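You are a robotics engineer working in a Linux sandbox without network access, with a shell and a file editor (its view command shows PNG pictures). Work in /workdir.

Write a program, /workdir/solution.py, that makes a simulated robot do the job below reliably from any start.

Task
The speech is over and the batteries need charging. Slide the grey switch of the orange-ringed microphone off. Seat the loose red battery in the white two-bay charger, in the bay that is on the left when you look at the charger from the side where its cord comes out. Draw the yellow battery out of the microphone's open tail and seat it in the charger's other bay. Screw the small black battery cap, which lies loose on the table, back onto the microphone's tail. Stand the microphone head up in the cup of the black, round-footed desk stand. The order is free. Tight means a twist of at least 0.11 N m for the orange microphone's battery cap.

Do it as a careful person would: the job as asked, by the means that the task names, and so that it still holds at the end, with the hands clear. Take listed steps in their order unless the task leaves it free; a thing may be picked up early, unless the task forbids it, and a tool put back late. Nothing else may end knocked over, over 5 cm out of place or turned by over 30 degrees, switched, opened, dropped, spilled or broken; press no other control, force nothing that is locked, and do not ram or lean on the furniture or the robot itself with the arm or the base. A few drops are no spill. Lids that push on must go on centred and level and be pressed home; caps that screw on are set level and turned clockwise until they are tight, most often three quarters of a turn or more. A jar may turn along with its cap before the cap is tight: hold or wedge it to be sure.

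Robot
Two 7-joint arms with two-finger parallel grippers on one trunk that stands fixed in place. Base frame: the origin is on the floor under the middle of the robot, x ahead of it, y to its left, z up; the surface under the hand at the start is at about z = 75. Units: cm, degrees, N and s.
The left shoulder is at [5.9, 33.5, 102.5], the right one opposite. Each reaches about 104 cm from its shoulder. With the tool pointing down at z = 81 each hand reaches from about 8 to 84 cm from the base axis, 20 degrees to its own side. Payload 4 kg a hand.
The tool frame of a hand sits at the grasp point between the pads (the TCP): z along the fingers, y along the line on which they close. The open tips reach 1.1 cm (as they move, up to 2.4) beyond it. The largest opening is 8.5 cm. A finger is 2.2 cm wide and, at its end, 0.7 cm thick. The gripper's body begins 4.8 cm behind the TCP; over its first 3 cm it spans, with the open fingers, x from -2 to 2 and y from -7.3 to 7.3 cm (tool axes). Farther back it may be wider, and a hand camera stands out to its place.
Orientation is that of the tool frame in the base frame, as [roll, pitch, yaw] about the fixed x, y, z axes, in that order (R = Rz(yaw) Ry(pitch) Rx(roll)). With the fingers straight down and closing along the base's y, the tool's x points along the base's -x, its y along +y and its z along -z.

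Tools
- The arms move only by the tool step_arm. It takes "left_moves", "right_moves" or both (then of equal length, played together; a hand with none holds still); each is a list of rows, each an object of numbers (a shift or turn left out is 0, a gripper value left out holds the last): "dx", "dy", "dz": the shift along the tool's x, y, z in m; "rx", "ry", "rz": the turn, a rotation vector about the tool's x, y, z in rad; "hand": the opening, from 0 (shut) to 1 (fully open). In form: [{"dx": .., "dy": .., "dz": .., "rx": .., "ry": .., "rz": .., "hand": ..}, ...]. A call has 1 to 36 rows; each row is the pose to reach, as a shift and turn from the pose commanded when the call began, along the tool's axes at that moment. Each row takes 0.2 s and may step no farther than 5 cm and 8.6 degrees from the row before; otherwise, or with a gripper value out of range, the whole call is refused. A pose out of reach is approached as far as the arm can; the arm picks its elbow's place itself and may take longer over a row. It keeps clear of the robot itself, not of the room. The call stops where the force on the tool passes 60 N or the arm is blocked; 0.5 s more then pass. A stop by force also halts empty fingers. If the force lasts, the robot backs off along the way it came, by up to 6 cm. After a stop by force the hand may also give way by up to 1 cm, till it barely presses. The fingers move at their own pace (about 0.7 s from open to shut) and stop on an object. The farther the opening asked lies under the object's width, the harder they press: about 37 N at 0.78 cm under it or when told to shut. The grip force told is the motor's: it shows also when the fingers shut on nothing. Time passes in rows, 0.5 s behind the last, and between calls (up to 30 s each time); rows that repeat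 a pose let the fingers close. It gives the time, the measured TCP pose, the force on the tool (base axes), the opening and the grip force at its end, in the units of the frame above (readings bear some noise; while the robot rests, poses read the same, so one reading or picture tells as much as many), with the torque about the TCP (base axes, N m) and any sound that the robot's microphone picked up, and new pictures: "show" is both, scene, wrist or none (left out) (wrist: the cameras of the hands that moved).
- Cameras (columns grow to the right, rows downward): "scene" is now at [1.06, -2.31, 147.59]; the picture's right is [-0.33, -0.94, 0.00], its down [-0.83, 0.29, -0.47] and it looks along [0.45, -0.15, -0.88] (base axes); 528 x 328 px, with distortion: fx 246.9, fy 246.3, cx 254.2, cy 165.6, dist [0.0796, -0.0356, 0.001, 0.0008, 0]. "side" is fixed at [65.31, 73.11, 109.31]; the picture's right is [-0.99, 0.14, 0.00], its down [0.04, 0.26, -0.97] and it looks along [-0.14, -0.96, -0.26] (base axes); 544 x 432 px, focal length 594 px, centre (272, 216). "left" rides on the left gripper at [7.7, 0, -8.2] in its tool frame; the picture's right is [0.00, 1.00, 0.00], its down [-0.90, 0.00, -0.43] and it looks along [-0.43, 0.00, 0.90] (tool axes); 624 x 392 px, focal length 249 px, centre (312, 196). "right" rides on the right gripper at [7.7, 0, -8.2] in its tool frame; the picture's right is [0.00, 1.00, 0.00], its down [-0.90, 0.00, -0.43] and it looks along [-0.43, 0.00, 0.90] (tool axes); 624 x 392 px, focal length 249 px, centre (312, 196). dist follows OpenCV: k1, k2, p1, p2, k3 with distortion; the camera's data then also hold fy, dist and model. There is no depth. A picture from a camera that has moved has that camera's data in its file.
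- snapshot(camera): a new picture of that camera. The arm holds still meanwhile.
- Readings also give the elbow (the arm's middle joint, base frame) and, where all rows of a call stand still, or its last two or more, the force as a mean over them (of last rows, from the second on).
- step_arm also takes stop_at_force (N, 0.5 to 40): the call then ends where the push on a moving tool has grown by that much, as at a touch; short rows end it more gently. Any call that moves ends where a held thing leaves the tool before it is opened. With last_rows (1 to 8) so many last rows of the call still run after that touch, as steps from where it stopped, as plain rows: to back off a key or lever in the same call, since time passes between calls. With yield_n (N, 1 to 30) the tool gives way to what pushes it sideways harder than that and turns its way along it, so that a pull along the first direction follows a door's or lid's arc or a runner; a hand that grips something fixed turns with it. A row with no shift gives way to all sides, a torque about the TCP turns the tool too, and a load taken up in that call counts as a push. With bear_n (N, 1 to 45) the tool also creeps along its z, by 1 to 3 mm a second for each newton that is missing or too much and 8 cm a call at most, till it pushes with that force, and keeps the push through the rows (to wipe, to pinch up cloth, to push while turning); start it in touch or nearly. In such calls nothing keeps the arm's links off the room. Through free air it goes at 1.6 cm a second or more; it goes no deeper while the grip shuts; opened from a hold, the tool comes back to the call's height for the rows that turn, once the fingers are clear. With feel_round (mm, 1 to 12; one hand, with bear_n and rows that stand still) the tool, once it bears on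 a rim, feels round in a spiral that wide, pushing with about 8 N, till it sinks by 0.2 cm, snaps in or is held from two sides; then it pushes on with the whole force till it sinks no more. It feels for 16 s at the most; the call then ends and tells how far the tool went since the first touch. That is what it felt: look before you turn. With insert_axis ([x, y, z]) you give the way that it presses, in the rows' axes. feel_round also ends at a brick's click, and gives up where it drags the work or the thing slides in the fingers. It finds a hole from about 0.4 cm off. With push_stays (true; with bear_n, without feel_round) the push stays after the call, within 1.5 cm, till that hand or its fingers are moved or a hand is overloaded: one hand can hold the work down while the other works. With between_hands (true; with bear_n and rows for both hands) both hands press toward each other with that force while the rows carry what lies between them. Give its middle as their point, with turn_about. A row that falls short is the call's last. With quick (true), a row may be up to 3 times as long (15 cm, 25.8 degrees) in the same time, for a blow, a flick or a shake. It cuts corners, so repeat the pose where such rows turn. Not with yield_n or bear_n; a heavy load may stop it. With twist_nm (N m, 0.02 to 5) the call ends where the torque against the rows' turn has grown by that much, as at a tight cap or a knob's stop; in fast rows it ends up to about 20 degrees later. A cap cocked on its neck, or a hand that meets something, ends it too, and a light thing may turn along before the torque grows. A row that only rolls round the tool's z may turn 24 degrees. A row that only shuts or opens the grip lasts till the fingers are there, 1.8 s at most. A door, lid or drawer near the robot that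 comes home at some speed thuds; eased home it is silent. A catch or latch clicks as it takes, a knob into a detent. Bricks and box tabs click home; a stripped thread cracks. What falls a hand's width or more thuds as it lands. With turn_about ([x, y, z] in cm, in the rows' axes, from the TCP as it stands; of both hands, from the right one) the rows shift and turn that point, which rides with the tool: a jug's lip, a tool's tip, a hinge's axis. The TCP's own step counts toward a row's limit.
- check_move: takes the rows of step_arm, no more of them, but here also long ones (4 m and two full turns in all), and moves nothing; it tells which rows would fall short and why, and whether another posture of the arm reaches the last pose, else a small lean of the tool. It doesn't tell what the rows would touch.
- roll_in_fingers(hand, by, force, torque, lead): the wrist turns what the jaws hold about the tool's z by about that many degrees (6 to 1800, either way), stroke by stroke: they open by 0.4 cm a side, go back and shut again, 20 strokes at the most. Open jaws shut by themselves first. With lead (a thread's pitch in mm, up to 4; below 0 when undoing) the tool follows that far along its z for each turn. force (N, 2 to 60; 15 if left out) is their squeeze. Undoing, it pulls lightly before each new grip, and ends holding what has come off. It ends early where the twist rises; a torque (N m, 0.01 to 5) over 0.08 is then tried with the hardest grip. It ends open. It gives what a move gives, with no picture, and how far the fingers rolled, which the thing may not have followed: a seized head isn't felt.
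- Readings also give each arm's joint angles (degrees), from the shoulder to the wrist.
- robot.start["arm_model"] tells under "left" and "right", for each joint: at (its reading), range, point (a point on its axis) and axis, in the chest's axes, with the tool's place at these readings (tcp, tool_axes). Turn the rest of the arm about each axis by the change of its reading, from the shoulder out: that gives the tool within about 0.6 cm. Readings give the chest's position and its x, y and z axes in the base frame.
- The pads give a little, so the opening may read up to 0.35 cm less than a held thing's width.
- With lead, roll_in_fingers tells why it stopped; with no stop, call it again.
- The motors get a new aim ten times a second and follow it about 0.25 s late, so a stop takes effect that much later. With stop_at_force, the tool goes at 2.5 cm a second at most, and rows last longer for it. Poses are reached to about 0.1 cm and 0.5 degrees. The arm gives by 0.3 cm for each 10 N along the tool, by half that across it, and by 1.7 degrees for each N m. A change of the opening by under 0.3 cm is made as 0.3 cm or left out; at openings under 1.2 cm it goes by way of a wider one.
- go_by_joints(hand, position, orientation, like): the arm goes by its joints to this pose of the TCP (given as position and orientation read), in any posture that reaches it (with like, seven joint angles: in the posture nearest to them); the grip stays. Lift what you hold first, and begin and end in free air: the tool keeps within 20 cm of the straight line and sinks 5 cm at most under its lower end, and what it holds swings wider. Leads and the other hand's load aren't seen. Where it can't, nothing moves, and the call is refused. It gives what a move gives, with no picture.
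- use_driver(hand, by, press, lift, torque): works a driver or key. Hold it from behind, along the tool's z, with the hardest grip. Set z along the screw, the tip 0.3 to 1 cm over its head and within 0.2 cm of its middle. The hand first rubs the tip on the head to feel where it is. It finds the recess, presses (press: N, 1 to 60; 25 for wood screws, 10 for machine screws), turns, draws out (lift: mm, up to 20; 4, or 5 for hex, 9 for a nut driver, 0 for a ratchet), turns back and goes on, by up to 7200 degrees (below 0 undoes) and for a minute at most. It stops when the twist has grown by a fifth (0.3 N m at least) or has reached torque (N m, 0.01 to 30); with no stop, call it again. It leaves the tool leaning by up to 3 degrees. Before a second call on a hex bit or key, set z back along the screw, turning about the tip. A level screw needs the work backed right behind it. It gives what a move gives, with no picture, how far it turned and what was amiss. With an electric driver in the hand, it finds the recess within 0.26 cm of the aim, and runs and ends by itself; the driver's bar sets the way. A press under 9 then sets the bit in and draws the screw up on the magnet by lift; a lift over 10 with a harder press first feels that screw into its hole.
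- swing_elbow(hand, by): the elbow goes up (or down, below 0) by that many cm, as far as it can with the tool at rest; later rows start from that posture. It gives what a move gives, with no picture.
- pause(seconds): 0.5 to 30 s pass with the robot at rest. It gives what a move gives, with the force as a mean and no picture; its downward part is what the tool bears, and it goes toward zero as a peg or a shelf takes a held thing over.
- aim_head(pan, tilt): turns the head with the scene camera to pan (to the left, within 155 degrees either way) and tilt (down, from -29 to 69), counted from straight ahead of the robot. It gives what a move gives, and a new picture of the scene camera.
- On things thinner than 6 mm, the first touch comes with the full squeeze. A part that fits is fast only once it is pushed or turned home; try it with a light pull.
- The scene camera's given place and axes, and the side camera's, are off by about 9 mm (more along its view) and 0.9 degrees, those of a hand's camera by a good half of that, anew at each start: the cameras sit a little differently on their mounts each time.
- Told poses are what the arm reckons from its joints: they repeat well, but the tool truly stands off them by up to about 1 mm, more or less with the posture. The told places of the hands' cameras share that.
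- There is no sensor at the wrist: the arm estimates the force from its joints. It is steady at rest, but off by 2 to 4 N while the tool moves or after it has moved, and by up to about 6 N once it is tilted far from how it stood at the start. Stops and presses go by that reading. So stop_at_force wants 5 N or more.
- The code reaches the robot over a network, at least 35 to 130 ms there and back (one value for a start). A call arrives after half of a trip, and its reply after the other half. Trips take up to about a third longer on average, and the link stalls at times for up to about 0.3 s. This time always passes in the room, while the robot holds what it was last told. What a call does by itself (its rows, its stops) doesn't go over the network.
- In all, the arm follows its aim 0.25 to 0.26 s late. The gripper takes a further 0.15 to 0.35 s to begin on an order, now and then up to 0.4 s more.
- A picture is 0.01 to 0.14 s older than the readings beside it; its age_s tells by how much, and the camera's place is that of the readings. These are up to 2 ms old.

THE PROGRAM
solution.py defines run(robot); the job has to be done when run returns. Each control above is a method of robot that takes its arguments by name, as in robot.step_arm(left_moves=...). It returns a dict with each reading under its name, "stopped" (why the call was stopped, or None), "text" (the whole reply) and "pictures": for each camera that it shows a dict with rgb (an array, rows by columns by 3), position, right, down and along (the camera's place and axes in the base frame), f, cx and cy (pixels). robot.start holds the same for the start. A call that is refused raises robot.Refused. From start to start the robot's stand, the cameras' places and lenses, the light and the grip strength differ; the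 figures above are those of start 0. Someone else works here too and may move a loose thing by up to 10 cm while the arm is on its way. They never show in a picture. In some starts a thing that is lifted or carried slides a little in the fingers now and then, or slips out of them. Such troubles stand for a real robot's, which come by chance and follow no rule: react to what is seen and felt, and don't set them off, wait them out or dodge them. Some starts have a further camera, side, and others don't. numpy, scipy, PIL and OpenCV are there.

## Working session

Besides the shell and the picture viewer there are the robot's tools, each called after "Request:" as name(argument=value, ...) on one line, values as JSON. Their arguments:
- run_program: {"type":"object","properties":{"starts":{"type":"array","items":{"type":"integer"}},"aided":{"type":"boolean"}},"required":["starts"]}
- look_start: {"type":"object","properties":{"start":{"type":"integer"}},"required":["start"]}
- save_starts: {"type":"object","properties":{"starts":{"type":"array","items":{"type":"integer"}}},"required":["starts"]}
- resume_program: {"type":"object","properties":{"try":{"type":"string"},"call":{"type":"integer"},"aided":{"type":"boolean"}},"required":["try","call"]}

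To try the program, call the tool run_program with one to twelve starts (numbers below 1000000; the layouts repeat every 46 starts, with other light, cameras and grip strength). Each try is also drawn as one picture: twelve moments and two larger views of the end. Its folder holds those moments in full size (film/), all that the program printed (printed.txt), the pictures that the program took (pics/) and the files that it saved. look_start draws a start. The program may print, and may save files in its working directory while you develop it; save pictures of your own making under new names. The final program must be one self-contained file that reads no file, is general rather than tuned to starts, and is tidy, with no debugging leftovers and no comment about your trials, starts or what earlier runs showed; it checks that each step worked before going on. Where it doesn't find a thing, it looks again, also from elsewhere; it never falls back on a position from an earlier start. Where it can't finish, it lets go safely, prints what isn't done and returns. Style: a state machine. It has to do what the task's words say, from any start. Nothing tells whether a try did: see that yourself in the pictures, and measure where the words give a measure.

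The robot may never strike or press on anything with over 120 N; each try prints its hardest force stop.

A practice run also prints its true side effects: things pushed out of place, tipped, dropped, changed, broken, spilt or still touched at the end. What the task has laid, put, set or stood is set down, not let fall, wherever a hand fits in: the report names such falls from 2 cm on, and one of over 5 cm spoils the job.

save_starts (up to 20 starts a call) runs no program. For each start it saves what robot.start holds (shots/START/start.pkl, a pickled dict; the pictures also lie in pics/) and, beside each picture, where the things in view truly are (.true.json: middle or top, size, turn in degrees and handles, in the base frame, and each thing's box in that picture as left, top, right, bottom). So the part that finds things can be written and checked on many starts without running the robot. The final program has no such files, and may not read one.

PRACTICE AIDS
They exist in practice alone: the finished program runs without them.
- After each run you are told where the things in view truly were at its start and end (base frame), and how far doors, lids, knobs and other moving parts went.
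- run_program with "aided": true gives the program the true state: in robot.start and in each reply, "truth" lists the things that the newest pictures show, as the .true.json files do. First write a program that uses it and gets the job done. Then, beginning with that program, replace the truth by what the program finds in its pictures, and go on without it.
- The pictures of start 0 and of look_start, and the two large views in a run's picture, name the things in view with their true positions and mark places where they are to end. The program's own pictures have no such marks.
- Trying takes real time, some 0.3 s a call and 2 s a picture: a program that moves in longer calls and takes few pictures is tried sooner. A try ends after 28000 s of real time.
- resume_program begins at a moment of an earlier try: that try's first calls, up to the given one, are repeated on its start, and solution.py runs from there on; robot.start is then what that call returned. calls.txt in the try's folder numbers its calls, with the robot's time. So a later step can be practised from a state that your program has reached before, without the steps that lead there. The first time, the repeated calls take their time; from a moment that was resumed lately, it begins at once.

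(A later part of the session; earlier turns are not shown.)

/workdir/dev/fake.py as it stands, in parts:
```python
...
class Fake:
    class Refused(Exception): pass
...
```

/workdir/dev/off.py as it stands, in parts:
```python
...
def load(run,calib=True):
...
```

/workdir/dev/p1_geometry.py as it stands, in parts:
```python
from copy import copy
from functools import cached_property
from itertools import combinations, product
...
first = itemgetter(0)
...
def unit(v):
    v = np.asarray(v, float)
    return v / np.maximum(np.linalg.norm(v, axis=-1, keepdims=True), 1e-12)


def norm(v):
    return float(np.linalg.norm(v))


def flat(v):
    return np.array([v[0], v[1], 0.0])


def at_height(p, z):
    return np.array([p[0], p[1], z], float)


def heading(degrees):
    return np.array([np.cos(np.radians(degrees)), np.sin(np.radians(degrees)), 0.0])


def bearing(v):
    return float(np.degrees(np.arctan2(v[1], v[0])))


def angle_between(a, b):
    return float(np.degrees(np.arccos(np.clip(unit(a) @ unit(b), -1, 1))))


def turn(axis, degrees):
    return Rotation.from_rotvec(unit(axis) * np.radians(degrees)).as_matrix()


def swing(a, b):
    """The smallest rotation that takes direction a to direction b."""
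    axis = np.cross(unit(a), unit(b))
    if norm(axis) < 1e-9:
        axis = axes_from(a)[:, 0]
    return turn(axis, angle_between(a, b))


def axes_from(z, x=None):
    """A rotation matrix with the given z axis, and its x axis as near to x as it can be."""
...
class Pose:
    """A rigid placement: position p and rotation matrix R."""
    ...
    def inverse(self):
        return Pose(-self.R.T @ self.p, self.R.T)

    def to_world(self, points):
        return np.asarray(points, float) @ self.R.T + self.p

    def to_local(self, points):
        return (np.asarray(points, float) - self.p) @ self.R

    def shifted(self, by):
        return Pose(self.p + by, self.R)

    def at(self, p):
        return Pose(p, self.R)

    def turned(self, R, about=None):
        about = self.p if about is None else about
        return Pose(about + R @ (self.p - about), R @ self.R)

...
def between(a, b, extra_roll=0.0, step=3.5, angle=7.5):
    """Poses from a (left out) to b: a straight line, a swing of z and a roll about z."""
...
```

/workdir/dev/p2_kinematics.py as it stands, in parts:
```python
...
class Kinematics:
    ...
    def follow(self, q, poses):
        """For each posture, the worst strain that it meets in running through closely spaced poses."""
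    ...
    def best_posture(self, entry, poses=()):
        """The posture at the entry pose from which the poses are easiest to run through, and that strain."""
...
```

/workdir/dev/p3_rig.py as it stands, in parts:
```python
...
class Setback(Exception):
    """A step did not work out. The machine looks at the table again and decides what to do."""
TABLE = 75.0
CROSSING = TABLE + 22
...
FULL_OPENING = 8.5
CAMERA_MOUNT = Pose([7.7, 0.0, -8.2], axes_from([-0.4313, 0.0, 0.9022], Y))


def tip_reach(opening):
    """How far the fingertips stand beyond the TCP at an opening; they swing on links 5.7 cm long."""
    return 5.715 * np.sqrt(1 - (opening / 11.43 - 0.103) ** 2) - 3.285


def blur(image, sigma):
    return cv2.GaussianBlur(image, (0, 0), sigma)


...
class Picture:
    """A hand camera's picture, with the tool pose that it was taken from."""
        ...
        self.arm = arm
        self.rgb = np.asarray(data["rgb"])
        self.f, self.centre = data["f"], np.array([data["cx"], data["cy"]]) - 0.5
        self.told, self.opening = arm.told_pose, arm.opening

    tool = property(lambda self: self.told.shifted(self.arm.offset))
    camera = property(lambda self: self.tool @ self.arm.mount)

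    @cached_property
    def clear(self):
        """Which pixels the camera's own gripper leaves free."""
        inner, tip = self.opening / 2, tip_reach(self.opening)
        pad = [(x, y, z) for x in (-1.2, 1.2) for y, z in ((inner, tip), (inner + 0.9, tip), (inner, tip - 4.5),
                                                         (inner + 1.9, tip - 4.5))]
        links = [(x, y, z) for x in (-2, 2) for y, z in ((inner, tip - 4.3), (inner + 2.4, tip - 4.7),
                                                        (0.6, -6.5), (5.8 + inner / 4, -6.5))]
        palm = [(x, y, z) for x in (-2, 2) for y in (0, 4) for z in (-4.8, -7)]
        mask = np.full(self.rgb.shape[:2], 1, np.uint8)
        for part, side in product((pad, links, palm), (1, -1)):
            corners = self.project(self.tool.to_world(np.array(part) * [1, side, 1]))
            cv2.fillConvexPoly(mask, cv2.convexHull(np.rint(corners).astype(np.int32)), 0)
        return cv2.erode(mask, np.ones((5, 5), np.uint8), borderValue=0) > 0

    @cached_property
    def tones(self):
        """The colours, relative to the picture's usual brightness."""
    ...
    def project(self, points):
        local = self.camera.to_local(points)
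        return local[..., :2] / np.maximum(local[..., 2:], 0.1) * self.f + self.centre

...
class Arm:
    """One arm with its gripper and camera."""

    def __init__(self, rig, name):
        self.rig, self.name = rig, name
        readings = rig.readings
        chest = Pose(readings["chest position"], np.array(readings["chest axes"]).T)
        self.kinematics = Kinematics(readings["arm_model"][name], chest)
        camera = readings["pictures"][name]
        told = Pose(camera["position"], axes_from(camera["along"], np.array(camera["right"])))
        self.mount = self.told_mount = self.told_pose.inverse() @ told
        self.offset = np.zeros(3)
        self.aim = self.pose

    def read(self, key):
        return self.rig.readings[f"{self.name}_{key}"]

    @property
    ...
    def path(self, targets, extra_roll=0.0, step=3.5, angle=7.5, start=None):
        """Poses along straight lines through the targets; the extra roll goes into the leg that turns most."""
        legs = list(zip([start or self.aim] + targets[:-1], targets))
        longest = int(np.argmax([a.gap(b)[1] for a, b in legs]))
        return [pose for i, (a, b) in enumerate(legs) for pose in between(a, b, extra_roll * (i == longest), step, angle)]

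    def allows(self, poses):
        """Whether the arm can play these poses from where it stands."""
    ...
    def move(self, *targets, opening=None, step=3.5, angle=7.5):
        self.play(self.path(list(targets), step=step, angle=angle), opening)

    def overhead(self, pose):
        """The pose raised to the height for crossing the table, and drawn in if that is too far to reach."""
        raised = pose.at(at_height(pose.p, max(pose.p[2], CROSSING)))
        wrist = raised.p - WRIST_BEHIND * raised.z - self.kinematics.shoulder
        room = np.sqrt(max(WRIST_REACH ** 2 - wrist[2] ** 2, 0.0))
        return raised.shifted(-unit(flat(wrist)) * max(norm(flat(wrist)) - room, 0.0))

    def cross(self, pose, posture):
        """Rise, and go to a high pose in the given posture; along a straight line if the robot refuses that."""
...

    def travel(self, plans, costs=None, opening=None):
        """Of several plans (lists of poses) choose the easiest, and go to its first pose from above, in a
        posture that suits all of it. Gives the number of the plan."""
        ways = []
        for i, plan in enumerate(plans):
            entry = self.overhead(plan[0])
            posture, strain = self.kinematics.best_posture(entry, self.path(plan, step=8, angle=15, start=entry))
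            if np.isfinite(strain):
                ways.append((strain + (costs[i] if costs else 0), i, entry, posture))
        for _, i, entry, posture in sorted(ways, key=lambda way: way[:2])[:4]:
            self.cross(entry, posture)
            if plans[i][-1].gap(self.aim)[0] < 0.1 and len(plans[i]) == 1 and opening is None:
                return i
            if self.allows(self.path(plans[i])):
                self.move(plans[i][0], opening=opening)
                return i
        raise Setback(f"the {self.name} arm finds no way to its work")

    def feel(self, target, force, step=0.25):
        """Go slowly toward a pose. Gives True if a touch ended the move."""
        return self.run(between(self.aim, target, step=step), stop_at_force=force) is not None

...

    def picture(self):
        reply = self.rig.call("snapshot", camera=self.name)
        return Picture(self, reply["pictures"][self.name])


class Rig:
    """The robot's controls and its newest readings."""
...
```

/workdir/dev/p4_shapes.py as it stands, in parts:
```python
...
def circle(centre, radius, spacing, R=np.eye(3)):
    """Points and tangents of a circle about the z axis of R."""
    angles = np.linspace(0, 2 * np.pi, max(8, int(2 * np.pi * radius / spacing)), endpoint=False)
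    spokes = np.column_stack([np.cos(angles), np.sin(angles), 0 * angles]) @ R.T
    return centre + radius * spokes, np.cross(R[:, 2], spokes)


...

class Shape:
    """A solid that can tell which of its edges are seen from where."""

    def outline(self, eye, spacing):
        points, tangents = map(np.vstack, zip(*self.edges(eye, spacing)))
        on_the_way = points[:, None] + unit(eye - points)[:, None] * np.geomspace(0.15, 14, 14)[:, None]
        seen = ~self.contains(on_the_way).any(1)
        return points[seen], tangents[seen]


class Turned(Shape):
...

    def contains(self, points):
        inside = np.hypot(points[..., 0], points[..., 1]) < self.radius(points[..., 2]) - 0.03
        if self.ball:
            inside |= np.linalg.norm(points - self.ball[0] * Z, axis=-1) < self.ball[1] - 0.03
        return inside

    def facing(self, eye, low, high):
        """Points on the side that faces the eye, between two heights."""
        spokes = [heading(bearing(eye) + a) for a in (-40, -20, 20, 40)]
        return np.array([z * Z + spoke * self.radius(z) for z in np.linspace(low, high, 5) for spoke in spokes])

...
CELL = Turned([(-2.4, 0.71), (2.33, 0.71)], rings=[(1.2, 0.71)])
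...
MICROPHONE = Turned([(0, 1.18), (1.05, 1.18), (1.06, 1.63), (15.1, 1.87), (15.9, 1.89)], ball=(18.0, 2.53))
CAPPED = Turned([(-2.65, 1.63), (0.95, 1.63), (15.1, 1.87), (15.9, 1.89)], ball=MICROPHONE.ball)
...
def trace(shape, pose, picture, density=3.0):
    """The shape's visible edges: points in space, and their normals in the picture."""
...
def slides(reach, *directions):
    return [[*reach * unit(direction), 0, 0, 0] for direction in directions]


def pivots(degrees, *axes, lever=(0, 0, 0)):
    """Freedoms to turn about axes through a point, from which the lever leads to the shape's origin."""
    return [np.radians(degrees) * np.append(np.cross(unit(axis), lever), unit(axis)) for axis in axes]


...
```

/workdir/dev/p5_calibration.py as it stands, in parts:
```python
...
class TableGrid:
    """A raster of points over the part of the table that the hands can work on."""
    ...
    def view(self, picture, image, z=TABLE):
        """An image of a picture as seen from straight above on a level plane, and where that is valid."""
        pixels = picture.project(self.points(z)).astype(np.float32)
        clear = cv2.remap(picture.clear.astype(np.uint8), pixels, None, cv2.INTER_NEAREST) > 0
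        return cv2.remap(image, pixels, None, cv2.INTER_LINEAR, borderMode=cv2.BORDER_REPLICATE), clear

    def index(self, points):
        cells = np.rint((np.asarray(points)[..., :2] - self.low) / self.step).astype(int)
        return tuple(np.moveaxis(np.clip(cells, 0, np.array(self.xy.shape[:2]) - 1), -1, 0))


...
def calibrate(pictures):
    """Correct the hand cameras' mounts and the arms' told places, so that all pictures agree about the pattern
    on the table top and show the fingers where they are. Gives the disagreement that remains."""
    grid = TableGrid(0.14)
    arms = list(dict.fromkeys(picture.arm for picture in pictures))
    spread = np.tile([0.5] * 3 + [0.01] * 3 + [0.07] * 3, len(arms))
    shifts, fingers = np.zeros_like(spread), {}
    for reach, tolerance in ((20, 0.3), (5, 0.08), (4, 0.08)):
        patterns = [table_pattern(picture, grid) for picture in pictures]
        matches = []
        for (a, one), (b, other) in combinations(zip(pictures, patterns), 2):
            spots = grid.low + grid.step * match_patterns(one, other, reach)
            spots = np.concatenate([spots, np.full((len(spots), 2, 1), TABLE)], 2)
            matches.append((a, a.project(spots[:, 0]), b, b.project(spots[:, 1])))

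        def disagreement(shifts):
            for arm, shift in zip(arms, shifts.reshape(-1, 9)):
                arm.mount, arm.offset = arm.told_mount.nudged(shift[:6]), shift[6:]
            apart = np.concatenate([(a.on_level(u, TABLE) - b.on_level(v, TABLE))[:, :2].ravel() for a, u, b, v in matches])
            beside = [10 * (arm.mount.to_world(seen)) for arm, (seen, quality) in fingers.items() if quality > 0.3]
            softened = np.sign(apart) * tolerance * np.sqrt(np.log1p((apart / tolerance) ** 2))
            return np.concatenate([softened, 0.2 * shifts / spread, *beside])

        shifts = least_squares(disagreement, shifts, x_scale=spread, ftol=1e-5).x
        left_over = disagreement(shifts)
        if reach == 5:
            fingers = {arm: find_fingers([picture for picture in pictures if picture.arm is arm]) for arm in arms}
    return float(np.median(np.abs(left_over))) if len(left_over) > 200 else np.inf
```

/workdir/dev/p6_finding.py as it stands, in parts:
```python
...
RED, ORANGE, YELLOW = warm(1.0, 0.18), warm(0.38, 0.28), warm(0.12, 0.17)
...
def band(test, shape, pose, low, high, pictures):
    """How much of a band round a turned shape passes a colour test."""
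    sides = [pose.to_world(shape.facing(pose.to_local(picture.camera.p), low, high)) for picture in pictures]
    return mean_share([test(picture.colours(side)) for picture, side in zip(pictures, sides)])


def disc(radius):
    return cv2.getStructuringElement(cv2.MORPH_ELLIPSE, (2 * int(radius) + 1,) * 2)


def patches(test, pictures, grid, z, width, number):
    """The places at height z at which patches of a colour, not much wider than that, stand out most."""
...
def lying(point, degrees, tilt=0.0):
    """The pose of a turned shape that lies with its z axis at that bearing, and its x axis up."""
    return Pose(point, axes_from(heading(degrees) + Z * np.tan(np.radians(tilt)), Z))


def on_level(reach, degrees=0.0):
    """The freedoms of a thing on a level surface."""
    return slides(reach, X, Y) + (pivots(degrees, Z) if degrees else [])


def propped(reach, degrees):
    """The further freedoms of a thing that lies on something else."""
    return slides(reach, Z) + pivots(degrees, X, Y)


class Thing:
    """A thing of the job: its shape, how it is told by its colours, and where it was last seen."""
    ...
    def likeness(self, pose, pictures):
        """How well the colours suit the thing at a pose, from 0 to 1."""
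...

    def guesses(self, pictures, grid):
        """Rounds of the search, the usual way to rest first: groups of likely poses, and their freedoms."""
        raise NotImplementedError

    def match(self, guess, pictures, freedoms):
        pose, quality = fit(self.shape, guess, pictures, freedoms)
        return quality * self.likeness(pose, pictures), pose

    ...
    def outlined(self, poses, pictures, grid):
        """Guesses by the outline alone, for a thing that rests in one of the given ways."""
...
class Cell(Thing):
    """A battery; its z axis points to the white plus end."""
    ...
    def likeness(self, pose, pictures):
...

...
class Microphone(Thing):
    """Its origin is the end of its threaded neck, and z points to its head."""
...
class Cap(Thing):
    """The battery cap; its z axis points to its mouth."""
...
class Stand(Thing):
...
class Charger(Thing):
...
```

```bash
cd /workdir/dev; sed -i 's/\[0.07\] \* 3/\[0.03\] * 3/; s/10 \* (arm.mount.to_world(seen))/20 * arm.mount.to_world(seen)/' p5_calibration.py; sed -i '/DBG.append/d' p6_finding.py
python3 - <<'E'
s=open('p1_geometry.py').read()
s=s.replace("from copy import copy\n","from collections import Counter, namedtuple\nfrom copy import copy\nfrom enum import Enum, auto\n")
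s=s.replace('''    def at(self, p):''','''    def raised(self, by):
        return self.shifted(by * Z)

    def backed(self, by):
        return self.shifted(-by * self.z)

    def at(self, p):''')
open('p1_geometry.py','w').write(s)

s=open('p3_rig.py').read()
a=s.index("    def travel(self, plans"); b=s.index("    def feel(")
s=s[:a]+'''    def strain(self, poses):
        """How awkward it would be to go through the poses from here."""
        return self.kinematics.follow(self.joints[None], self.path(poses, step=8, angle=15))[0]

    def ways(self, plans, costs):
        """For each plan (a list of poses) within reach, the way to begin it in a posture that suits all of it."""
        for number, (plan, cost) in enumerate(zip(plans, costs)):
            distance, angle = self.aim.gap(plan[0])
            if distance < 7 and angle < 40:
                yield Way(self.strain(plan) + cost - 0.5, self, number, plan, None)
            entry = self.overhead(plan[0])
            posture, strain = self.kinematics.best_posture(entry, self.path(plan, step=8, angle=15, start=entry))
            yield Way(strain + cost, self, number, plan, posture)

    def begin(self, way, opening):
        """Go to the first pose of a way's plan from above. Gives False if the robot says that it can't play the plan."""
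        if way.posture is not None:
            self.cross(self.overhead(way.plan[0]), way.posture)
        if len(way.plan) == 1 and way.plan[0].gap(self.aim)[0] < 0.1 and opening is None:
            return True
        if not self.allows(self.path(way.plan)):
            return False
        self.move(way.plan[0], opening=opening)
        return True

'''+s[b:]
s=s.replace('''def tip_reach(opening):''','''Way = namedtuple("Way", "cost arm number plan posture")


def tip_reach(opening):''').replace('''0.9022], Y))


Way''','''0.9022], Y))
Way''')
s=s.replace('''        self.aim = self.pose

    def read''','''        self.aim = self.pose
        self.busy = False
        self.load = self.hold = self.origin = None

    def read''')
s=s.replace('''    """One arm with its gripper and camera."""''','''    """One arm with its gripper and camera. Its load is the thing that it grips, hold that thing's pose in the
    tool's axes, and origin the pose in which it lay, if it has been lifted from there."""''')
s=s.replace('''    def picture(self):
        reply''','''    def let_go(self, back=4.0):
        """Open the fingers a little, if they may hold something, and draw back along them."""
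        if self.opening > 0.5:
            self.grip(self.opening + 1.2)
        self.busy, self.load, self.origin = False, None, None
        self.move(self.aim.backed(back), step=1.5)

    def picture(self):
        reply''')
open('p3_rig.py','w').write(s)

s=open('p4_shapes.py').read()
s=s.replace('''        return points[seen], tangents[seen]

''','''        return points[seen], tangents[seen]

''')
s=s.replace('''    def facing(self, eye, low, high):''','''    @cached_property
    def bulk(self):
        """Points that fill the solid."""
        wide, ends = max(self.profile[:, 1]), self.profile[[0, -1], 0]
        if self.ball:
            wide, ends = self.ball[1], (ends[0], sum(self.ball))
        points = lattice((-wide, -wide, ends[0]), (wide, wide, ends[1]), 0.45)
        return points[self.contains(points)]

    def facing(self, eye, low, high):''')
s=s.replace('''class Shape:''','''def lattice(low, high, spacing):
    """Points that fill a box."""
    steps = [np.linspace(a, b, int(np.ceil((b - a) / spacing)) + 1) for a, b in zip(low, high)]
    return np.stack(np.meshgrid(*steps), -1).reshape(-1, 3)


class Shape:''')
s=s.replace('''
    def contains(self, points):
        return (np.abs(points[..., :2]) < self.HALF''','''    bulk = lattice((*-HALF, 3.2), (*HALF, 3.2), 0.45)

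    def contains(self, points):
        return (np.abs(points[..., :2]) < self.HALF''')
open('p4_shapes.py','w').write(s)
E
cat > p7_room.py <<'E'
# ---------------------------------------------------------------- room on the table

FLOOR_PLAN = TableGrid(0.5)


def relief(things):
    """How high the things stand over each spot of the table."""
    heights = np.zeros(FLOOR_PLAN.xy.shape[:2], np.float32)
    for thing in things:
        points = thing.pose.to_world(thing.shape.bulk)
        np.maximum.at(heights, FLOOR_PLAN.index(points), points[:, 2] - TABLE + 0.2)
    return heights


def covered(picture):
    """Where a picture shows something other than the plain table."""
    tones = blur(picture.tones, 1.2)
    sharp = np.linalg.norm(blur(picture.edges, 0.8), axis=2) > 0.42
    coloured = (tones.max(2) - tones.min(2) > 0.6) | (tones.min(2) > 1.9)
    return cv2.morphologyEx((sharp | coloured).astype(np.uint8), cv2.MORPH_CLOSE, disc(5)).astype(np.float32)


def find_clutter(pictures, known):
    """How high other things than the known ones may stand: the room through which no picture shows bare table."""
    covers = [covered(picture) for picture in pictures]
    standing = cv2.dilate(relief(known), disc(3)) == 0
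    heights = np.zeros(standing.shape, np.float32)
    for height in np.arange(0.3, 12):
        views = [FLOOR_PLAN.view(picture, cover, TABLE + height) for picture, cover in zip(pictures, covers)]
        seen = sum(clear for _, clear in views)
        bare = sum((1 - cover) * clear for cover, clear in views)
        standing &= bare < np.maximum(0.6, 0.26 * seen)
        heights[standing] = height + 0.7
    return heights * (cv2.boxFilter(np.sign(heights), -1, (7, 7), normalize=False) > 3.5)


def hand_bulk(opening):
    """Points on a gripper, its camera and the wrist behind it, in tool axes."""
    tip, span = tip_reach(opening), 5.2 + opening / 4
    fingers = [(x, side * (opening / 2 + thickness), tip - up) for x in (-1.1, 1.1) for side in (1, -1)
               for thickness, up in ((0, 0), (0.7, 0), (1.3, 2.2), (1.9, 4.4))]
    return np.vstack([fingers, lattice((-2, -span, -7.8), (2, span, -4.8), 2), lattice((4, -2.3, -10), (9.7, 2.3, -7.3), 2),
                      *[circle(z * Z, 4.7, 2)[0] for z in range(-31, -9, 3)]])


def load_bulk(thing, hold):
    """Points on a gripper and the thing that it holds, in tool axes."""
    return np.vstack([hand_bulk(thing.width), hold.to_world(thing.shape.bulk[::7])])


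class Room:
    """What stands in the hands' way, and how much free table there is round each spot."""

    def __init__(self, clutter, things):
        heights = np.maximum(clutter, relief(things))
        self.heights = cv2.dilate(heights, disc(2))
        blocked = (heights > 0) | (cv2.dilate(heights, disc(6)) > 6)
        self.free = cv2.distanceTransform((~blocked).astype(np.uint8), cv2.DIST_L2, 5) * FLOOR_PLAN.step

    def intrusion(self, poses, bulk):
        """How deep the bulk dips into the things or the table at any of the poses; below 0 if it stays clear."""
        points = np.vstack([pose.to_world(bulk) for pose in poses])
        return float((TABLE + self.heights[FLOOR_PLAN.index(points)] - points[:, 2]).max())

    def crowding(self, poses, opening):
        """A cost for the hand's coming too near to something at these poses."""
        return 4 * max(self.intrusion(poses, hand_bulk(opening)), 0.0)

    def route(self, start, end, bulk, extra_roll=0.0):
        """Tool poses from above one pose to above another, just high enough to clear everything."""
        poses = [start] + between(start, end, extra_roll, step=3.4, angle=14)
        rise = max(self.intrusion(poses, bulk) + 1.0, 2.0)
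        return [pose.raised(rise) for pose in poses]

    def vacancies(self, points, radius, spacing=1.5):
        """Shifts along the table that leave that much free table round the points, the shortest first."""
        shifts = lattice((-24, -24, 0), (24, 24, 0), spacing)
        free = self.free[FLOOR_PLAN.index(np.asarray(points)[None] + shifts[:, None])].min(1)
        return shifts[np.argsort(np.linalg.norm(shifts, axis=1) + 12 * np.maximum(radius - free, 0))]
E
cat > p8_hands.py <<'E'
# ---------------------------------------------------------------- handling things

HOVER = 5.0
MAIN_VIEWS = ((48, 10, 108, -110), (54, 6, 106, -45), (72, 6, 108, -10), (56, 16, 103, 50))
FURTHER_VIEWS = ((40, 14, 110, -90), (60, 0, 104, -70), (80, 12, 108, 0), (70, 30, 108, 20), (46, 30, 110, 70))


def pointing_down(degrees, lean=0.0):
    """Tool axes with the camera at that bearing, and the fingers leaning from straight down toward it."""
    return axes_from(heading(degrees) * np.sin(np.radians(lean)) - Z * np.cos(np.radians(lean)), heading(degrees))


def viewing(target, degrees, slope, distance):
    """The tool pose from which the camera looks at a target along a bearing, sloping down by so many degrees."""
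    along = heading(degrees) * np.cos(np.radians(slope)) - Z * np.sin(np.radians(slope))
    return Pose(target - distance * along, axes_from(along, heading(degrees - 90))) @ CAMERA_MOUNT.inverse()


def gripping(point, axes, beyond, width):
    """The tool pose at which the fingertips, shut on that width, reach so far beyond a point."""
    return Pose(point, axes).backed(tip_reach(width) - beyond)


def across(along, side, lean, beyond, width):
    """A grip across a lying thing, in its axes: the camera on the side of +z or -z, the fingers leaning that way."""
    fingers = side * Z * np.sin(np.radians(lean)) - X * np.cos(np.radians(lean))
    return gripping(along * Z, axes_from(fingers, side * Z), beyond, width)


class Hands:
    """What the two arms can do with the things on the table."""

    def __init__(self, robot, things):
        self.rig = Rig(robot)
        self.arms = [self.rig.left, self.rig.right]
        self.things = things
        self.clutter = relief([])

    def other(self, arm):
        return self.arms[arm is self.rig.left]

    def room(self, *leaving_out):
        return Room(self.clutter, [thing for thing in self.things if thing.pose and thing not in leaving_out])

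    def park(self, arm):
        rest = Pose([38, 38 * arm.kinematics.outward, 108], pointing_down(0))
        if arm.aim.gap(rest)[0] > 1:
            arm.cross(rest, arm.kinematics.best_posture(rest)[0])

    def set_out(self, arms, plans, costs=None, opening=None):
        """Bring one of the arms to the first pose of the easiest plan; the other one makes way unless it is busy."""
        ways = [way for arm in arms for way in arm.ways(plans, costs or [0] * len(plans)) if np.isfinite(way.cost)]
        for way in sorted(ways, key=first)[:5]:
            if not self.other(way.arm).busy:
                self.park(self.other(way.arm))
            if way.arm.begin(way, opening):
                return way
        raise Setback("no arm finds a way to its work")

    def survey(self, views):
        """Pictures of the table from above, by both hands."""
        pictures = []
        for arm in self.arms:
            side = arm.kinematics.outward
            for x, y, z, degrees in views:
                try:
                    self.set_out([arm], [[viewing(np.array([x, side * y, TABLE]), side * degrees, 90, z - TABLE)]],
                                 opening=None if arm.opening > FULL_OPENING - 0.2 else FULL_OPENING)
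                except Setback:
                    continue
                pictures.append(arm.picture())
        return pictures

    @staticmethod
    def sight(thing, pictures):
        """Find a thing on the table afresh, near where it was. Gives how far it has moved."""
        before = thing.pose
        if not thing.confirm(pictures, thing.leeway(0.7)):
            thing.pose = thing.search(pictures, TableGrid(0.4, before.p[:2] - 22, before.p[:2] + 22))
            if thing.pose is None:
                raise Setback(f"the {thing.name} is not where it was")
        distance, angle = thing.pose.gap(before)
        return distance + angle / 10

    @staticmethod
    def sight_held(arm, pictures):
        """Find out how the load lies in the fingers; it may have slid or swung between the pads."""
        thing, tool = arm.load, arm.pose
        thing.pose = tool @ arm.hold
        lever = thing.pose.p - tool.to_world([0, 0, 1.5])
        for slid, swung in ((0.4, 5), (1.2, 20)):
            freedoms = slides(slid, tool.x, tool.z) + slides(0.12, tool.y) + pivots(swung, tool.y, lever=lever)
            if arm.opening > thing.width - 0.6 and thing.confirm(pictures, freedoms):
                arm.hold = tool.inverse() @ thing.pose
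                return
        raise Setback(f"the {thing.name} does not sit in the fingers as it should")

    def approach(self, arms, thing, options, opening):
        """Hover over a thing, for the easiest of the options, and look at it from there. The options are given by a
        function of the room, as (grip in the thing's axes, the tool poses that are to follow, cost).
        Gives the arm, the grip and the option's number."""
        for _ in range(4):
            room = self.room(thing)
            grips, onward, costs = zip(*options(room))
            tools = [thing.pose @ grip for grip in grips]
            way = self.set_out(arms, [[tool.raised(HOVER), tool, *poses] for tool, poses in zip(tools, onward)],
                               [cost + room.crowding([tool], opening) for tool, cost in zip(tools, costs)], opening)
            if self.sight(thing, [way.arm.picture()]) < 1.5:
                return way.arm, grips[way.number], way.number
        raise Setback(f"the {thing.name} does not stay in one place")

    @staticmethod
    def grasp(arm, thing, tool, width=None):
        """From above, put the fingers round a thing and shut them on it."""
        arm.move(tool.at(at_height(tool.p, arm.aim.p[2])))
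        if arm.feel(tool, 8):
            if arm.pose.gap(tool)[0] > 0.5:
                raise Setback(f"the fingers met something before they were round the {thing.name}")
            arm.move(arm.aim.raised(0.1))
        if abs(arm.grip(0) + 0.1 - (width or thing.width)) > 0.45:
            raise Setback(f"the fingers did not shut on the {thing.name}")
        hold = arm.pose.inverse() @ thing.pose
        arm.hold = Pose(hold.p * [1, 0, 1], axes_from(hold.z * [1, 0, 1], hold.x))
        arm.busy, arm.load, arm.origin = True, thing, thing.pose
        thing.pose = arm.pose @ arm.hold

    def carry(self, arm, poses, costs=None):
        """Carry the load low over the table to above the easiest of these poses for it. Gives that pose."""
        room, bulk = self.room(arm.load), load_bulk(arm.load, arm.hold)
        routes = []
        for pose, cost in zip(poses, costs or [0] * len(poses)):
            tool = pose @ arm.hold.inverse()
            for roll in (0, 360, -360) if arm.aim.gap(tool)[1] > 110 else (0,):
                route = room.route(arm.aim, tool, bulk, roll) + [tool]
                routes.append((arm.strain(route) + cost + len(route) / 100, route, pose))
        for cost, route, pose in sorted(routes, key=first)[:5]:
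            if np.isfinite(cost) and arm.allows(arm.path(route)):
                arm.move(route[0], step=1.2)
                arm.move(*route[1:-1])
                arm.load.pose = arm.pose @ arm.hold
                return pose
        raise Setback(f"the {arm.name} arm finds no way to carry the {arm.load.name}")

    @staticmethod
    def lower(arm, pose):
        """Bring the load down toward a pose until it touches."""
        arm.feel((pose @ arm.hold.inverse()).raised(-0.8), 6)
        if arm.opening < arm.load.width - 0.6:
            raise Setback(f"the {arm.load.name} slipped out of the fingers")
        arm.load.pose = arm.pose @ arm.hold

    def put_down(self, arm, poses):
        self.lower(arm, self.carry(arm, poses))
        arm.let_go()
E
cat > p9_job.py <<'E'
# ---------------------------------------------------------------- the job

class Goal(Enum):
    SWITCH = "switching the microphone off"
    RED = "seating the red battery in the charger"
    YELLOW = "moving the yellow battery from the microphone to the charger"
    CAP = "screwing the battery cap on"
    STAND = "standing the microphone in the desk stand"


class State(Enum):
    LOOK = auto()
    CHOOSE = auto()
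    SWITCH_OFF = auto()
    DRAW_CELL = auto()
    TAKE_CELL = auto()
    SEAT_CELL = auto()
    PRESS_CELL = auto()
    STAGE_CAP = auto()
    ERECT_MICROPHONE = auto()
    SET_CAP = auto()
    TIGHTEN_CAP = auto()
    TAKE_MICROPHONE = auto()
    STAND_MICROPHONE = auto()
    RECOVER = auto()
    FINISH = auto()


TRIES = 6
SWITCH_ON, SWITCH_OFF = 11.0, 10.0
MICROPHONE_GRIP = across(7.5, -1, 0, 1.3, Microphone.width)
CAP_DEPTH = 1.8
CAP_SET, CAP_HOME = -1.15, -0.9
TWIST = 0.2


class Job:
    """The state machine. Each state is a method that gives the next state; a setback leads to RECOVER."""

    def __init__(self, robot):
        self.charger, self.stand, self.microphone, self.cap = Charger(), Stand(), Microphone(), Cap()
        self.red, self.yellow = Cell("red battery", RED, -1), Cell("yellow battery", YELLOW, 1)
        self.hands = Hands(robot, [self.charger, self.stand, self.microphone, self.cap, self.red, self.yellow])
        self.cells = {Goal.RED: self.red, Goal.YELLOW: self.yellow}
        self.goal, self.done, self.setbacks = None, set(), Counter()
        self.calibrated = self.yellow_drawn = self.cap_on = False
        self.holder = None

    def run(self):
        state = State.LOOK
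        while state is not State.FINISH:
            try:
                state = getattr(self, state.name.lower())()
            except Setback as setback:
                print(f"Setback in {state.name}: {setback}.")
                self.setbacks[self.goal] += 1
                state = State.RECOVER if sum(self.setbacks.values()) < 4 * TRIES else State.FINISH
        self.finish()

    @property
    def head_and_tail_arms(self):
        """The arms on the sides to which the lying microphone's head and tail point."""
        return self.hands.arms if self.microphone.pose.z[1] > 0 else self.hands.arms[::-1]

    # ------------------------------------------------------------ looking and deciding

    def look(self):
        pictures = self.hands.survey(MAIN_VIEWS)
        if len(pictures) < 4:
            raise Setback("the hands could not look at the table")
        self.calibrated = self.calibrated or calibrate(pictures) < 0.08
        for thing in self.hands.things:
            thing.pose = None
        if not self.locate(pictures):
            pictures += self.hands.survey(FURTHER_VIEWS)
            self.locate(pictures)
        self.hands.clutter = find_clutter(pictures, [thing for thing in self.hands.things if thing.pose])
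        return State.CHOOSE

    def locate(self, pictures):
        """Search the pictures for what has not been found. Gives whether everything is found now."""
        grid, microphone = TableGrid(0.4), self.microphone
        for thing in (self.charger, self.stand, microphone):
            thing.pose = thing.pose or thing.search(pictures, grid)
        for goal, cell in self.cells.items():
            if self.charger.pose and cell.likeness(self.charger.pose @ cell.bay, pictures) > 0.6:
                cell.pose = self.charger.pose @ cell.bay
            elif cell is self.yellow and not self.yellow_drawn and microphone.holds_cell(pictures):
                cell.pose = microphone.pose @ Pose(0.9 * Z)
            else:
                cell.pose = cell.pose or cell.search(pictures, grid)
                self.yellow_drawn |= cell is self.yellow and bool(cell.pose)
                if self.charger.pose:
                    self.done.discard(goal)
        if self.cap_on and Goal.CAP not in self.done and microphone.pose:
            self.cap.pose = microphone.pose @ Pose(CAP_SET * Z)
            self.mark_cap(self.cap.confirm(pictures, slides(0.5, microphone.pose.z) + slides(0.3, Z)))
        if not self.cap_on:
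            self.cap.pose = self.cap.pose or self.cap.search(pictures, grid)
        return all(thing.pose for thing in self.hands.things if thing is not self.cap or not self.cap_on)

    def mark_cap(self, on):
        """From now on the cap counts as a part of the microphone, or as a loose thing."""
        self.cap_on, self.cap.pose = on, None
        self.microphone.shape = CAPPED if on else MICROPHONE

    def choose(self):
        """Take up the first goal that is open and whose things have been found."""
        needs = {Goal.SWITCH: [self.microphone],
                 Goal.RED: [self.red, self.charger],
                 Goal.YELLOW: [self.yellow, self.charger],
                 Goal.CAP: [self.microphone] + [self.cap] * (not self.cap_on),
                 Goal.STAND: [self.microphone, self.stand]}
        ready = {Goal.CAP: self.yellow_drawn, Goal.STAND: self.cap_on}
        for goal in Goal:
            if goal not in self.done and self.setbacks[goal] < TRIES and ready.get(goal, True):
                self.goal = goal
                for thing in needs[goal]:
                    if not thing.pose:
                        self.setbacks[goal] += 1
                        raise Setback(f"the {thing.name} is nowhere to be seen")
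                return self.first_state(goal)
        return State.FINISH

    def first_state(self, goal):
        if goal is Goal.SWITCH:
            return State.SWITCH_OFF
        if goal is Goal.YELLOW and not self.yellow_drawn:
            return State.DRAW_CELL
        if goal in self.cells:
            distance, angle = self.cell.pose.gap(self.charger.pose @ self.cell.bay)
            return State.PRESS_CELL if distance < 0.7 and angle < 15 else State.TAKE_CELL
        if goal is Goal.CAP:
            return State.ERECT_MICROPHONE if self.cap_on or self.cap_is_handy() else State.STAGE_CAP
        return State.TAKE_MICROPHONE

    # ------------------------------------------------------------ the switch

    def steady_microphone(self, arm, grips, width):
        """Hold the microphone where it lies."""
        _, grip, _ = self.hands.approach([arm], self.microphone, lambda room: [(grip, [], i / 2) for i, grip in enumerate(grips)],
                                         width + 2.4)
        self.hands.grasp(arm, self.microphone, self.microphone.pose @ grip, width)
        arm.origin = None

    def switch_off(self):
        """One hand holds the tail; the other one's shut fingertips slide the knob toward the tail."""
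        microphone, (pusher, holder) = self.microphone, self.head_and_tail_arms

        def read_knob(*arms):
            pictures = [arm.picture() for arm in arms]
            microphone.confirm(pictures, microphone.leeway(0.4))
            knob = microphone.knob(pictures)
            if knob is None:
                raise Setback("the switch is not in view")
            return knob

        def behind_knob(around, side):
            spoke = heading(around)
            return microphone.pose @ gripping(12.7 * Z + 1.9 * spoke, axes_from(-spoke, side * np.cross(spoke, Z)), 0, 0)

        self.steady_microphone(holder, [across(3.5, 1, lean, 0.9, 3.4) for lean in (37, 30, 45)], 3.4)
        along, around = read_knob(holder)
        sides = (1, -1)
        plans = [[behind_knob(around, side).backed(4), behind_knob(around, side)] for side in sides]
        side = sides[self.hands.set_out([pusher], plans, [self.hands.room(microphone).crowding(plan, 0) for plan in plans], 0).number]
        for force in (14, 25, 40, 40, None):
            along, around = read_knob(holder, pusher)
            if along < SWITCH_OFF + 0.35:
                break
            if force is None:
                raise Setback("the switch does not slide")
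            start = behind_knob(around, side)
            pusher.move(start.backed(1.5))
            if not pusher.feel(start.backed(-0.8), 6, step=0.15):
                raise Setback("the fingertips did not find the microphone's body")
            start = pusher.aim.backed(0.15)
            pusher.move(start)
            pusher.feel(start.shifted(-(1.7 + 0.04 * force) * microphone.pose.z), force, step=0.15)
            pusher.move(start, start.backed(4), step=1.5)
        self.done.add(Goal.SWITCH)
        self.hands.park(pusher)
        holder.let_go()
        return State.CHOOSE

    # ------------------------------------------------------------ the batteries

    @property
    def cell(self):
        return self.cells[self.goal]

    def draw_cell(self):
        """One hand holds the microphone; the other one draws the battery out and lays it on the table."""
        hands, microphone, cell = self.hands, self.microphone, self.yellow
        holder, puller = self.head_and_tail_arms
        self.steady_microphone(holder, [across(13.5, -1, lean, 1.0, 3.8) for lean in (23, 32, 15)], 3.8)

        def options(room):
            for i, lean in enumerate((27, 18, 38)):
                grip = across(-1.3, 1, lean, 0.45, cell.width)
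                drawn = [(microphone.pose @ grip).shifted(-way * microphone.pose.z) for way in (2.5, 5)]
                yield grip, drawn, i / 2 + room.crowding(drawn, cell.width)

        cell.pose = None
        _, grip, _ = hands.approach([puller], microphone, options, 3)
        cell.pose = microphone.pose @ Pose(0.9 * Z)
        hands.grasp(puller, cell, microphone.pose @ grip)
        puller.origin, start = None, puller.aim
        puller.run(between(start, start.shifted(-5 * microphone.pose.z), step=0.3))
        self.yellow_drawn = puller.pose.gap(start)[0] > 3.8
        if not self.yellow_drawn or puller.opening < cell.width - 0.6:
            raise Setback("the yellow battery did not come out with the fingers")
        cell.pose = puller.pose @ puller.hold
        level = lying(at_height(cell.pose.p, TABLE + cell.width / 2), bearing(cell.pose.z))
        places = [level.shifted(shift) for shift in hands.room(cell).vacancies(level.to_world(np.outer((-2.5, 0, 2.5), Z)), 3.5)[:4]]
        puller.origin = places[0]
        place = hands.carry(puller, places, [0, 0.2, 0.4, 0.6])
        hands.lower(puller, place)
        puller.let_go()
        cell.pose = place
        holder.let_go()
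        return State.CHOOSE

    def take_cell(self):
        hands, cell = self.hands, self.cell

        def options(room):
            for side, (along, cost) in product((1, -1), ((0, 0), (0.7, 1), (-0.7, 1))):
                grip = across(along, side, 0, 0.55, cell.width)
                seated = self.charger.pose @ cell.bay @ grip
                yield grip, room.route(cell.pose @ grip, seated, load_bulk(cell, grip.inverse())) + [seated], cost

        self.holder, grip, _ = hands.approach(hands.arms, cell, options, 3.2)
        hands.grasp(self.holder, cell, cell.pose @ grip)
        return State.SEAT_CELL

    def seat_cell(self):
        """Carry the battery to its bay, plus end to the plus sign, and push it in as far as the fingers can go."""
        hands, cell, arm = self.hands, self.cell, self.holder

        def seated(along=0.0):
            return self.charger.pose @ cell.bay @ Pose(along * Z)

        def height():
            return (arm.pose @ arm.hold).p[2] - seated().p[2]

        hands.carry(arm, [seated()])
        for along in (0, 0.1, -0.1, 0.2, -0.2):
            for _ in range(4):
                arm.move((seated() @ arm.hold.inverse()).raised(2.2), step=1.5)
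                pictures = [arm.picture()]
                hands.sight(self.charger, pictures)
                hands.sight_held(arm, pictures)
                distance, angle = cell.pose.gap(seated().raised(2.2))
                if distance < 0.6 and angle < 5:
                    break
            tool = seated(along) @ arm.hold.inverse()
            arm.move(tool.raised(2.0))
            arm.feel(tool, 7, step=0.12)
            if height() < 1.1:
                arm.feel(tool.raised(-0.6), 22, step=0.12)
                arm.let_go(back=2.5)
                cell.pose = seated()
                return State.PRESS_CELL
            arm.move(arm.aim.raised(1))
        raise Setback(f"the {cell.name} does not go into its bay")

    def press_cell(self):
        """Press the battery home with the shut fingertips, and check its height and its look."""
        hands, cell = self.hands, self.cell
        grips = [cell.bay @ across(0, side, 0, -cell.width / 2, 0) for side in (1, -1)]
        way = hands.set_out(hands.arms, [[(self.charger.pose @ grip).raised(2.5), self.charger.pose @ grip] for grip in grips], opening=0)
        arm = way.arm
        arm.grip(0)
        pictures = [arm.picture()]
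        hands.sight(self.charger, pictures)
        cell.pose, home = self.charger.pose @ cell.bay, self.charger.pose @ grips[way.number]
        if cell.likeness(cell.pose, pictures) < 0.5:
            raise Setback(f"the {cell.name} is not in its bay")
        for force in (24, 40, 40):
            arm.move(home.raised(1.3))
            touched = arm.feel(home.raised(-0.04 * force), force, step=0.12)
            arm.move(home.raised(1.3))
            arm.feel(home.raised(-0.6), 6, step=0.1)
            height = arm.pose.p[2] - home.p[2]
            arm.move(home.raised(4))
            if touched and abs(height) < 0.25 and cell.likeness(cell.pose, [arm.picture()]) > 0.5:
                self.done.add(self.goal)
                return State.CHOOSE
        raise Setback(f"the {cell.name} does not go home in its bay")

    # ------------------------------------------------------------ the cap

    def cap_is_handy(self):
        """Whether the cap stands mouth down, with room round it, where the tail's arm can take it from straight above."""
        worker, pose = self.head_and_tail_arms[1], self.cap.pose
        return (pose.z[2] < -0.9 and norm(flat(pose.p - worker.kinematics.shoulder)) < 67
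                and self.hands.room(self.cap).free[FLOOR_PLAN.index(pose.p)] > 3)

    def stage_cap(self):
        """With leaning fingers, move the cap to a handy place."""
        hands, cap = self.hands, self.cap
        shoulder = self.head_and_tail_arms[1].kinematics.shoulder
        outward = flat(cap.pose.p - shoulder)
        wanted = cap.pose.p - unit(outward) * max(norm(outward) - 56, 0)
        spots = [wanted + shift for shift in hands.room(cap).vacancies([wanted], 5)[:60]]
        spot = at_height(min(spots, key=lambda spot: norm(flat(spot - shoulder)) > 65), TABLE + 1.8)

        def options(room):
            for arm, lean, aside in product(hands.arms, (20, 32, 45, 57), (0, 30, -30)):
                axes = pointing_down(bearing(cap.pose.p - arm.kinematics.shoulder) + aside, lean)
                tool = gripping(cap.pose.p + 0.7 * Z, axes, 0.9, cap.width)
                grip, there = cap.pose.inverse() @ tool, tool.shifted(spot - cap.pose.p)
                yield (grip, room.route(tool, there, load_bulk(cap, grip.inverse())) + [there],
                       lean / 60 + room.crowding([there], cap.width + 1.2))

        arm, grip, _ = hands.approach(hands.arms, cap, options, cap.width + 2.4)
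        hands.grasp(arm, cap, cap.pose @ grip)
        place = hands.carry(arm, [cap.pose.at(spot)])
        hands.sight_held(arm, [arm.picture()])
        hands.lower(arm, place)
        arm.let_go()
        cap.pose = place
        return State.CHOOSE

    def on_neck(self, microphone, centre, yaw):
        """The tool pose along the erect microphone's axis that grips a cap whose centre is that far along it."""
        return gripping(microphone.to_world((centre - 1.72) * Z), axes_from(microphone.z, heading(yaw)), CAP_DEPTH, self.cap.width)

    def screwing(self, microphone, yaw):
        """The poses that the hand with the cap goes through at the erect microphone."""
        return [self.on_neck(microphone, centre, yaw - turned) for centre, turned in
                ((CAP_SET - 7, 0), (CAP_SET, 0), (CAP_SET, 75), (CAP_SET, 150))]

    def erect_microphone(self):
        """Stand the microphone on its head, held by one hand, with its neck leaning toward the other one."""
        hands, microphone = self.hands, self.microphone
        holder, worker = self.head_and_tail_arms
        inward = worker.kinematics.outward
        middle = np.array([51, -9 * inward, TABLE + 2.53])
        stands = []
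        for shift, degrees in product(hands.room(microphone).vacancies([middle], 5.5, spacing=4)[:7], (60, 78, 96)):
            up = Z * np.cos(np.radians(15)) + heading(inward * degrees) * np.sin(np.radians(15))
            pose = Pose(middle + shift + 18 * up, axes_from(-up, -heading(inward * degrees)))
            entry, *poses = self.screwing(pose, inward * (degrees - 90))
            strain = worker.kinematics.best_posture(entry, worker.path(poses, step=8, angle=15, start=entry))[1]
            near_cap = max(13 - norm(flat(pose.p - self.cap.pose.p)), 0) if self.cap.pose else 0
            stands.append((pose, inward * (degrees - 90), strain + near_cap + norm(shift) / 20))

        def options(room):
            for pose, _, cost in stands:
                erect = pose @ MICROPHONE_GRIP
                route = room.route(microphone.pose @ MICROPHONE_GRIP, erect, load_bulk(microphone, MICROPHONE_GRIP.inverse()))
                yield MICROPHONE_GRIP, route + [erect], cost + room.crowding([erect], microphone.width)

        _, grip, number = hands.approach([holder], microphone, options, microphone.width + 2.4)
        hands.grasp(holder, microphone, microphone.pose @ grip)
        pose, self.yaw, _ = stands[number]
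        self.holder = holder
        self.await_microphone(worker, pose)
        hands.lower(holder, hands.carry(holder, [pose]))
        return State.TIGHTEN_CAP if self.cap_on else State.SET_CAP

    def await_microphone(self, worker, erect):
        """Bring the free hand to wait at the side, in a posture that suits its work with the cap."""
        screwing, aside = self.screwing(erect, self.yaw), worker.kinematics.outward * Y
        if self.cap_on:
            plans, costs = [[screwing[0].shifted(16 * aside)] + screwing], None
        else:
            room = Room(np.maximum(self.hands.clutter, relief([Placed(self.microphone.shape, erect)])), [self.stand, self.charger])
            tools = [gripping(self.cap.pose.p + 1.72 * Z, pointing_down(self.yaw + aside), CAP_DEPTH, self.cap.width)
                     for aside in (0, 40, -40, 80, -80)]
            high = screwing[0].p[2]
            plans = [[tool.at(at_height(tool.p, CROSSING)).shifted(8 * aside), tool.raised(HOVER), tool,
                      tool.at(at_height(tool.p, high))] + screwing for tool in tools]
            costs = [room.crowding([tool], self.cap.width + 2.4) + i / 10 for i, tool in enumerate(tools)]
        way = self.hands.set_out([worker], plans, costs, self.cap.width + 2.4)
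        worker.busy, self.cap_axes = True, way.plan[1].R

    def set_cap(self):
        """Fetch the cap, set it level on the neck and start its thread."""
        hands, cap, microphone, holder = self.hands, self.cap, self.microphone, self.holder
        worker = hands.other(holder)

        def over_cap():
            return gripping(cap.pose.p + 1.72 * Z, self.cap_axes, CAP_DEPTH, cap.width)

        def holding_cap(centre):
            tool = self.on_neck(microphone.pose, centre, self.yaw)
            return Pose(microphone.pose.to_world(centre * Z), tool.R) @ Pose(worker.hold.p, swing(Z, worker.hold.z)).inverse()

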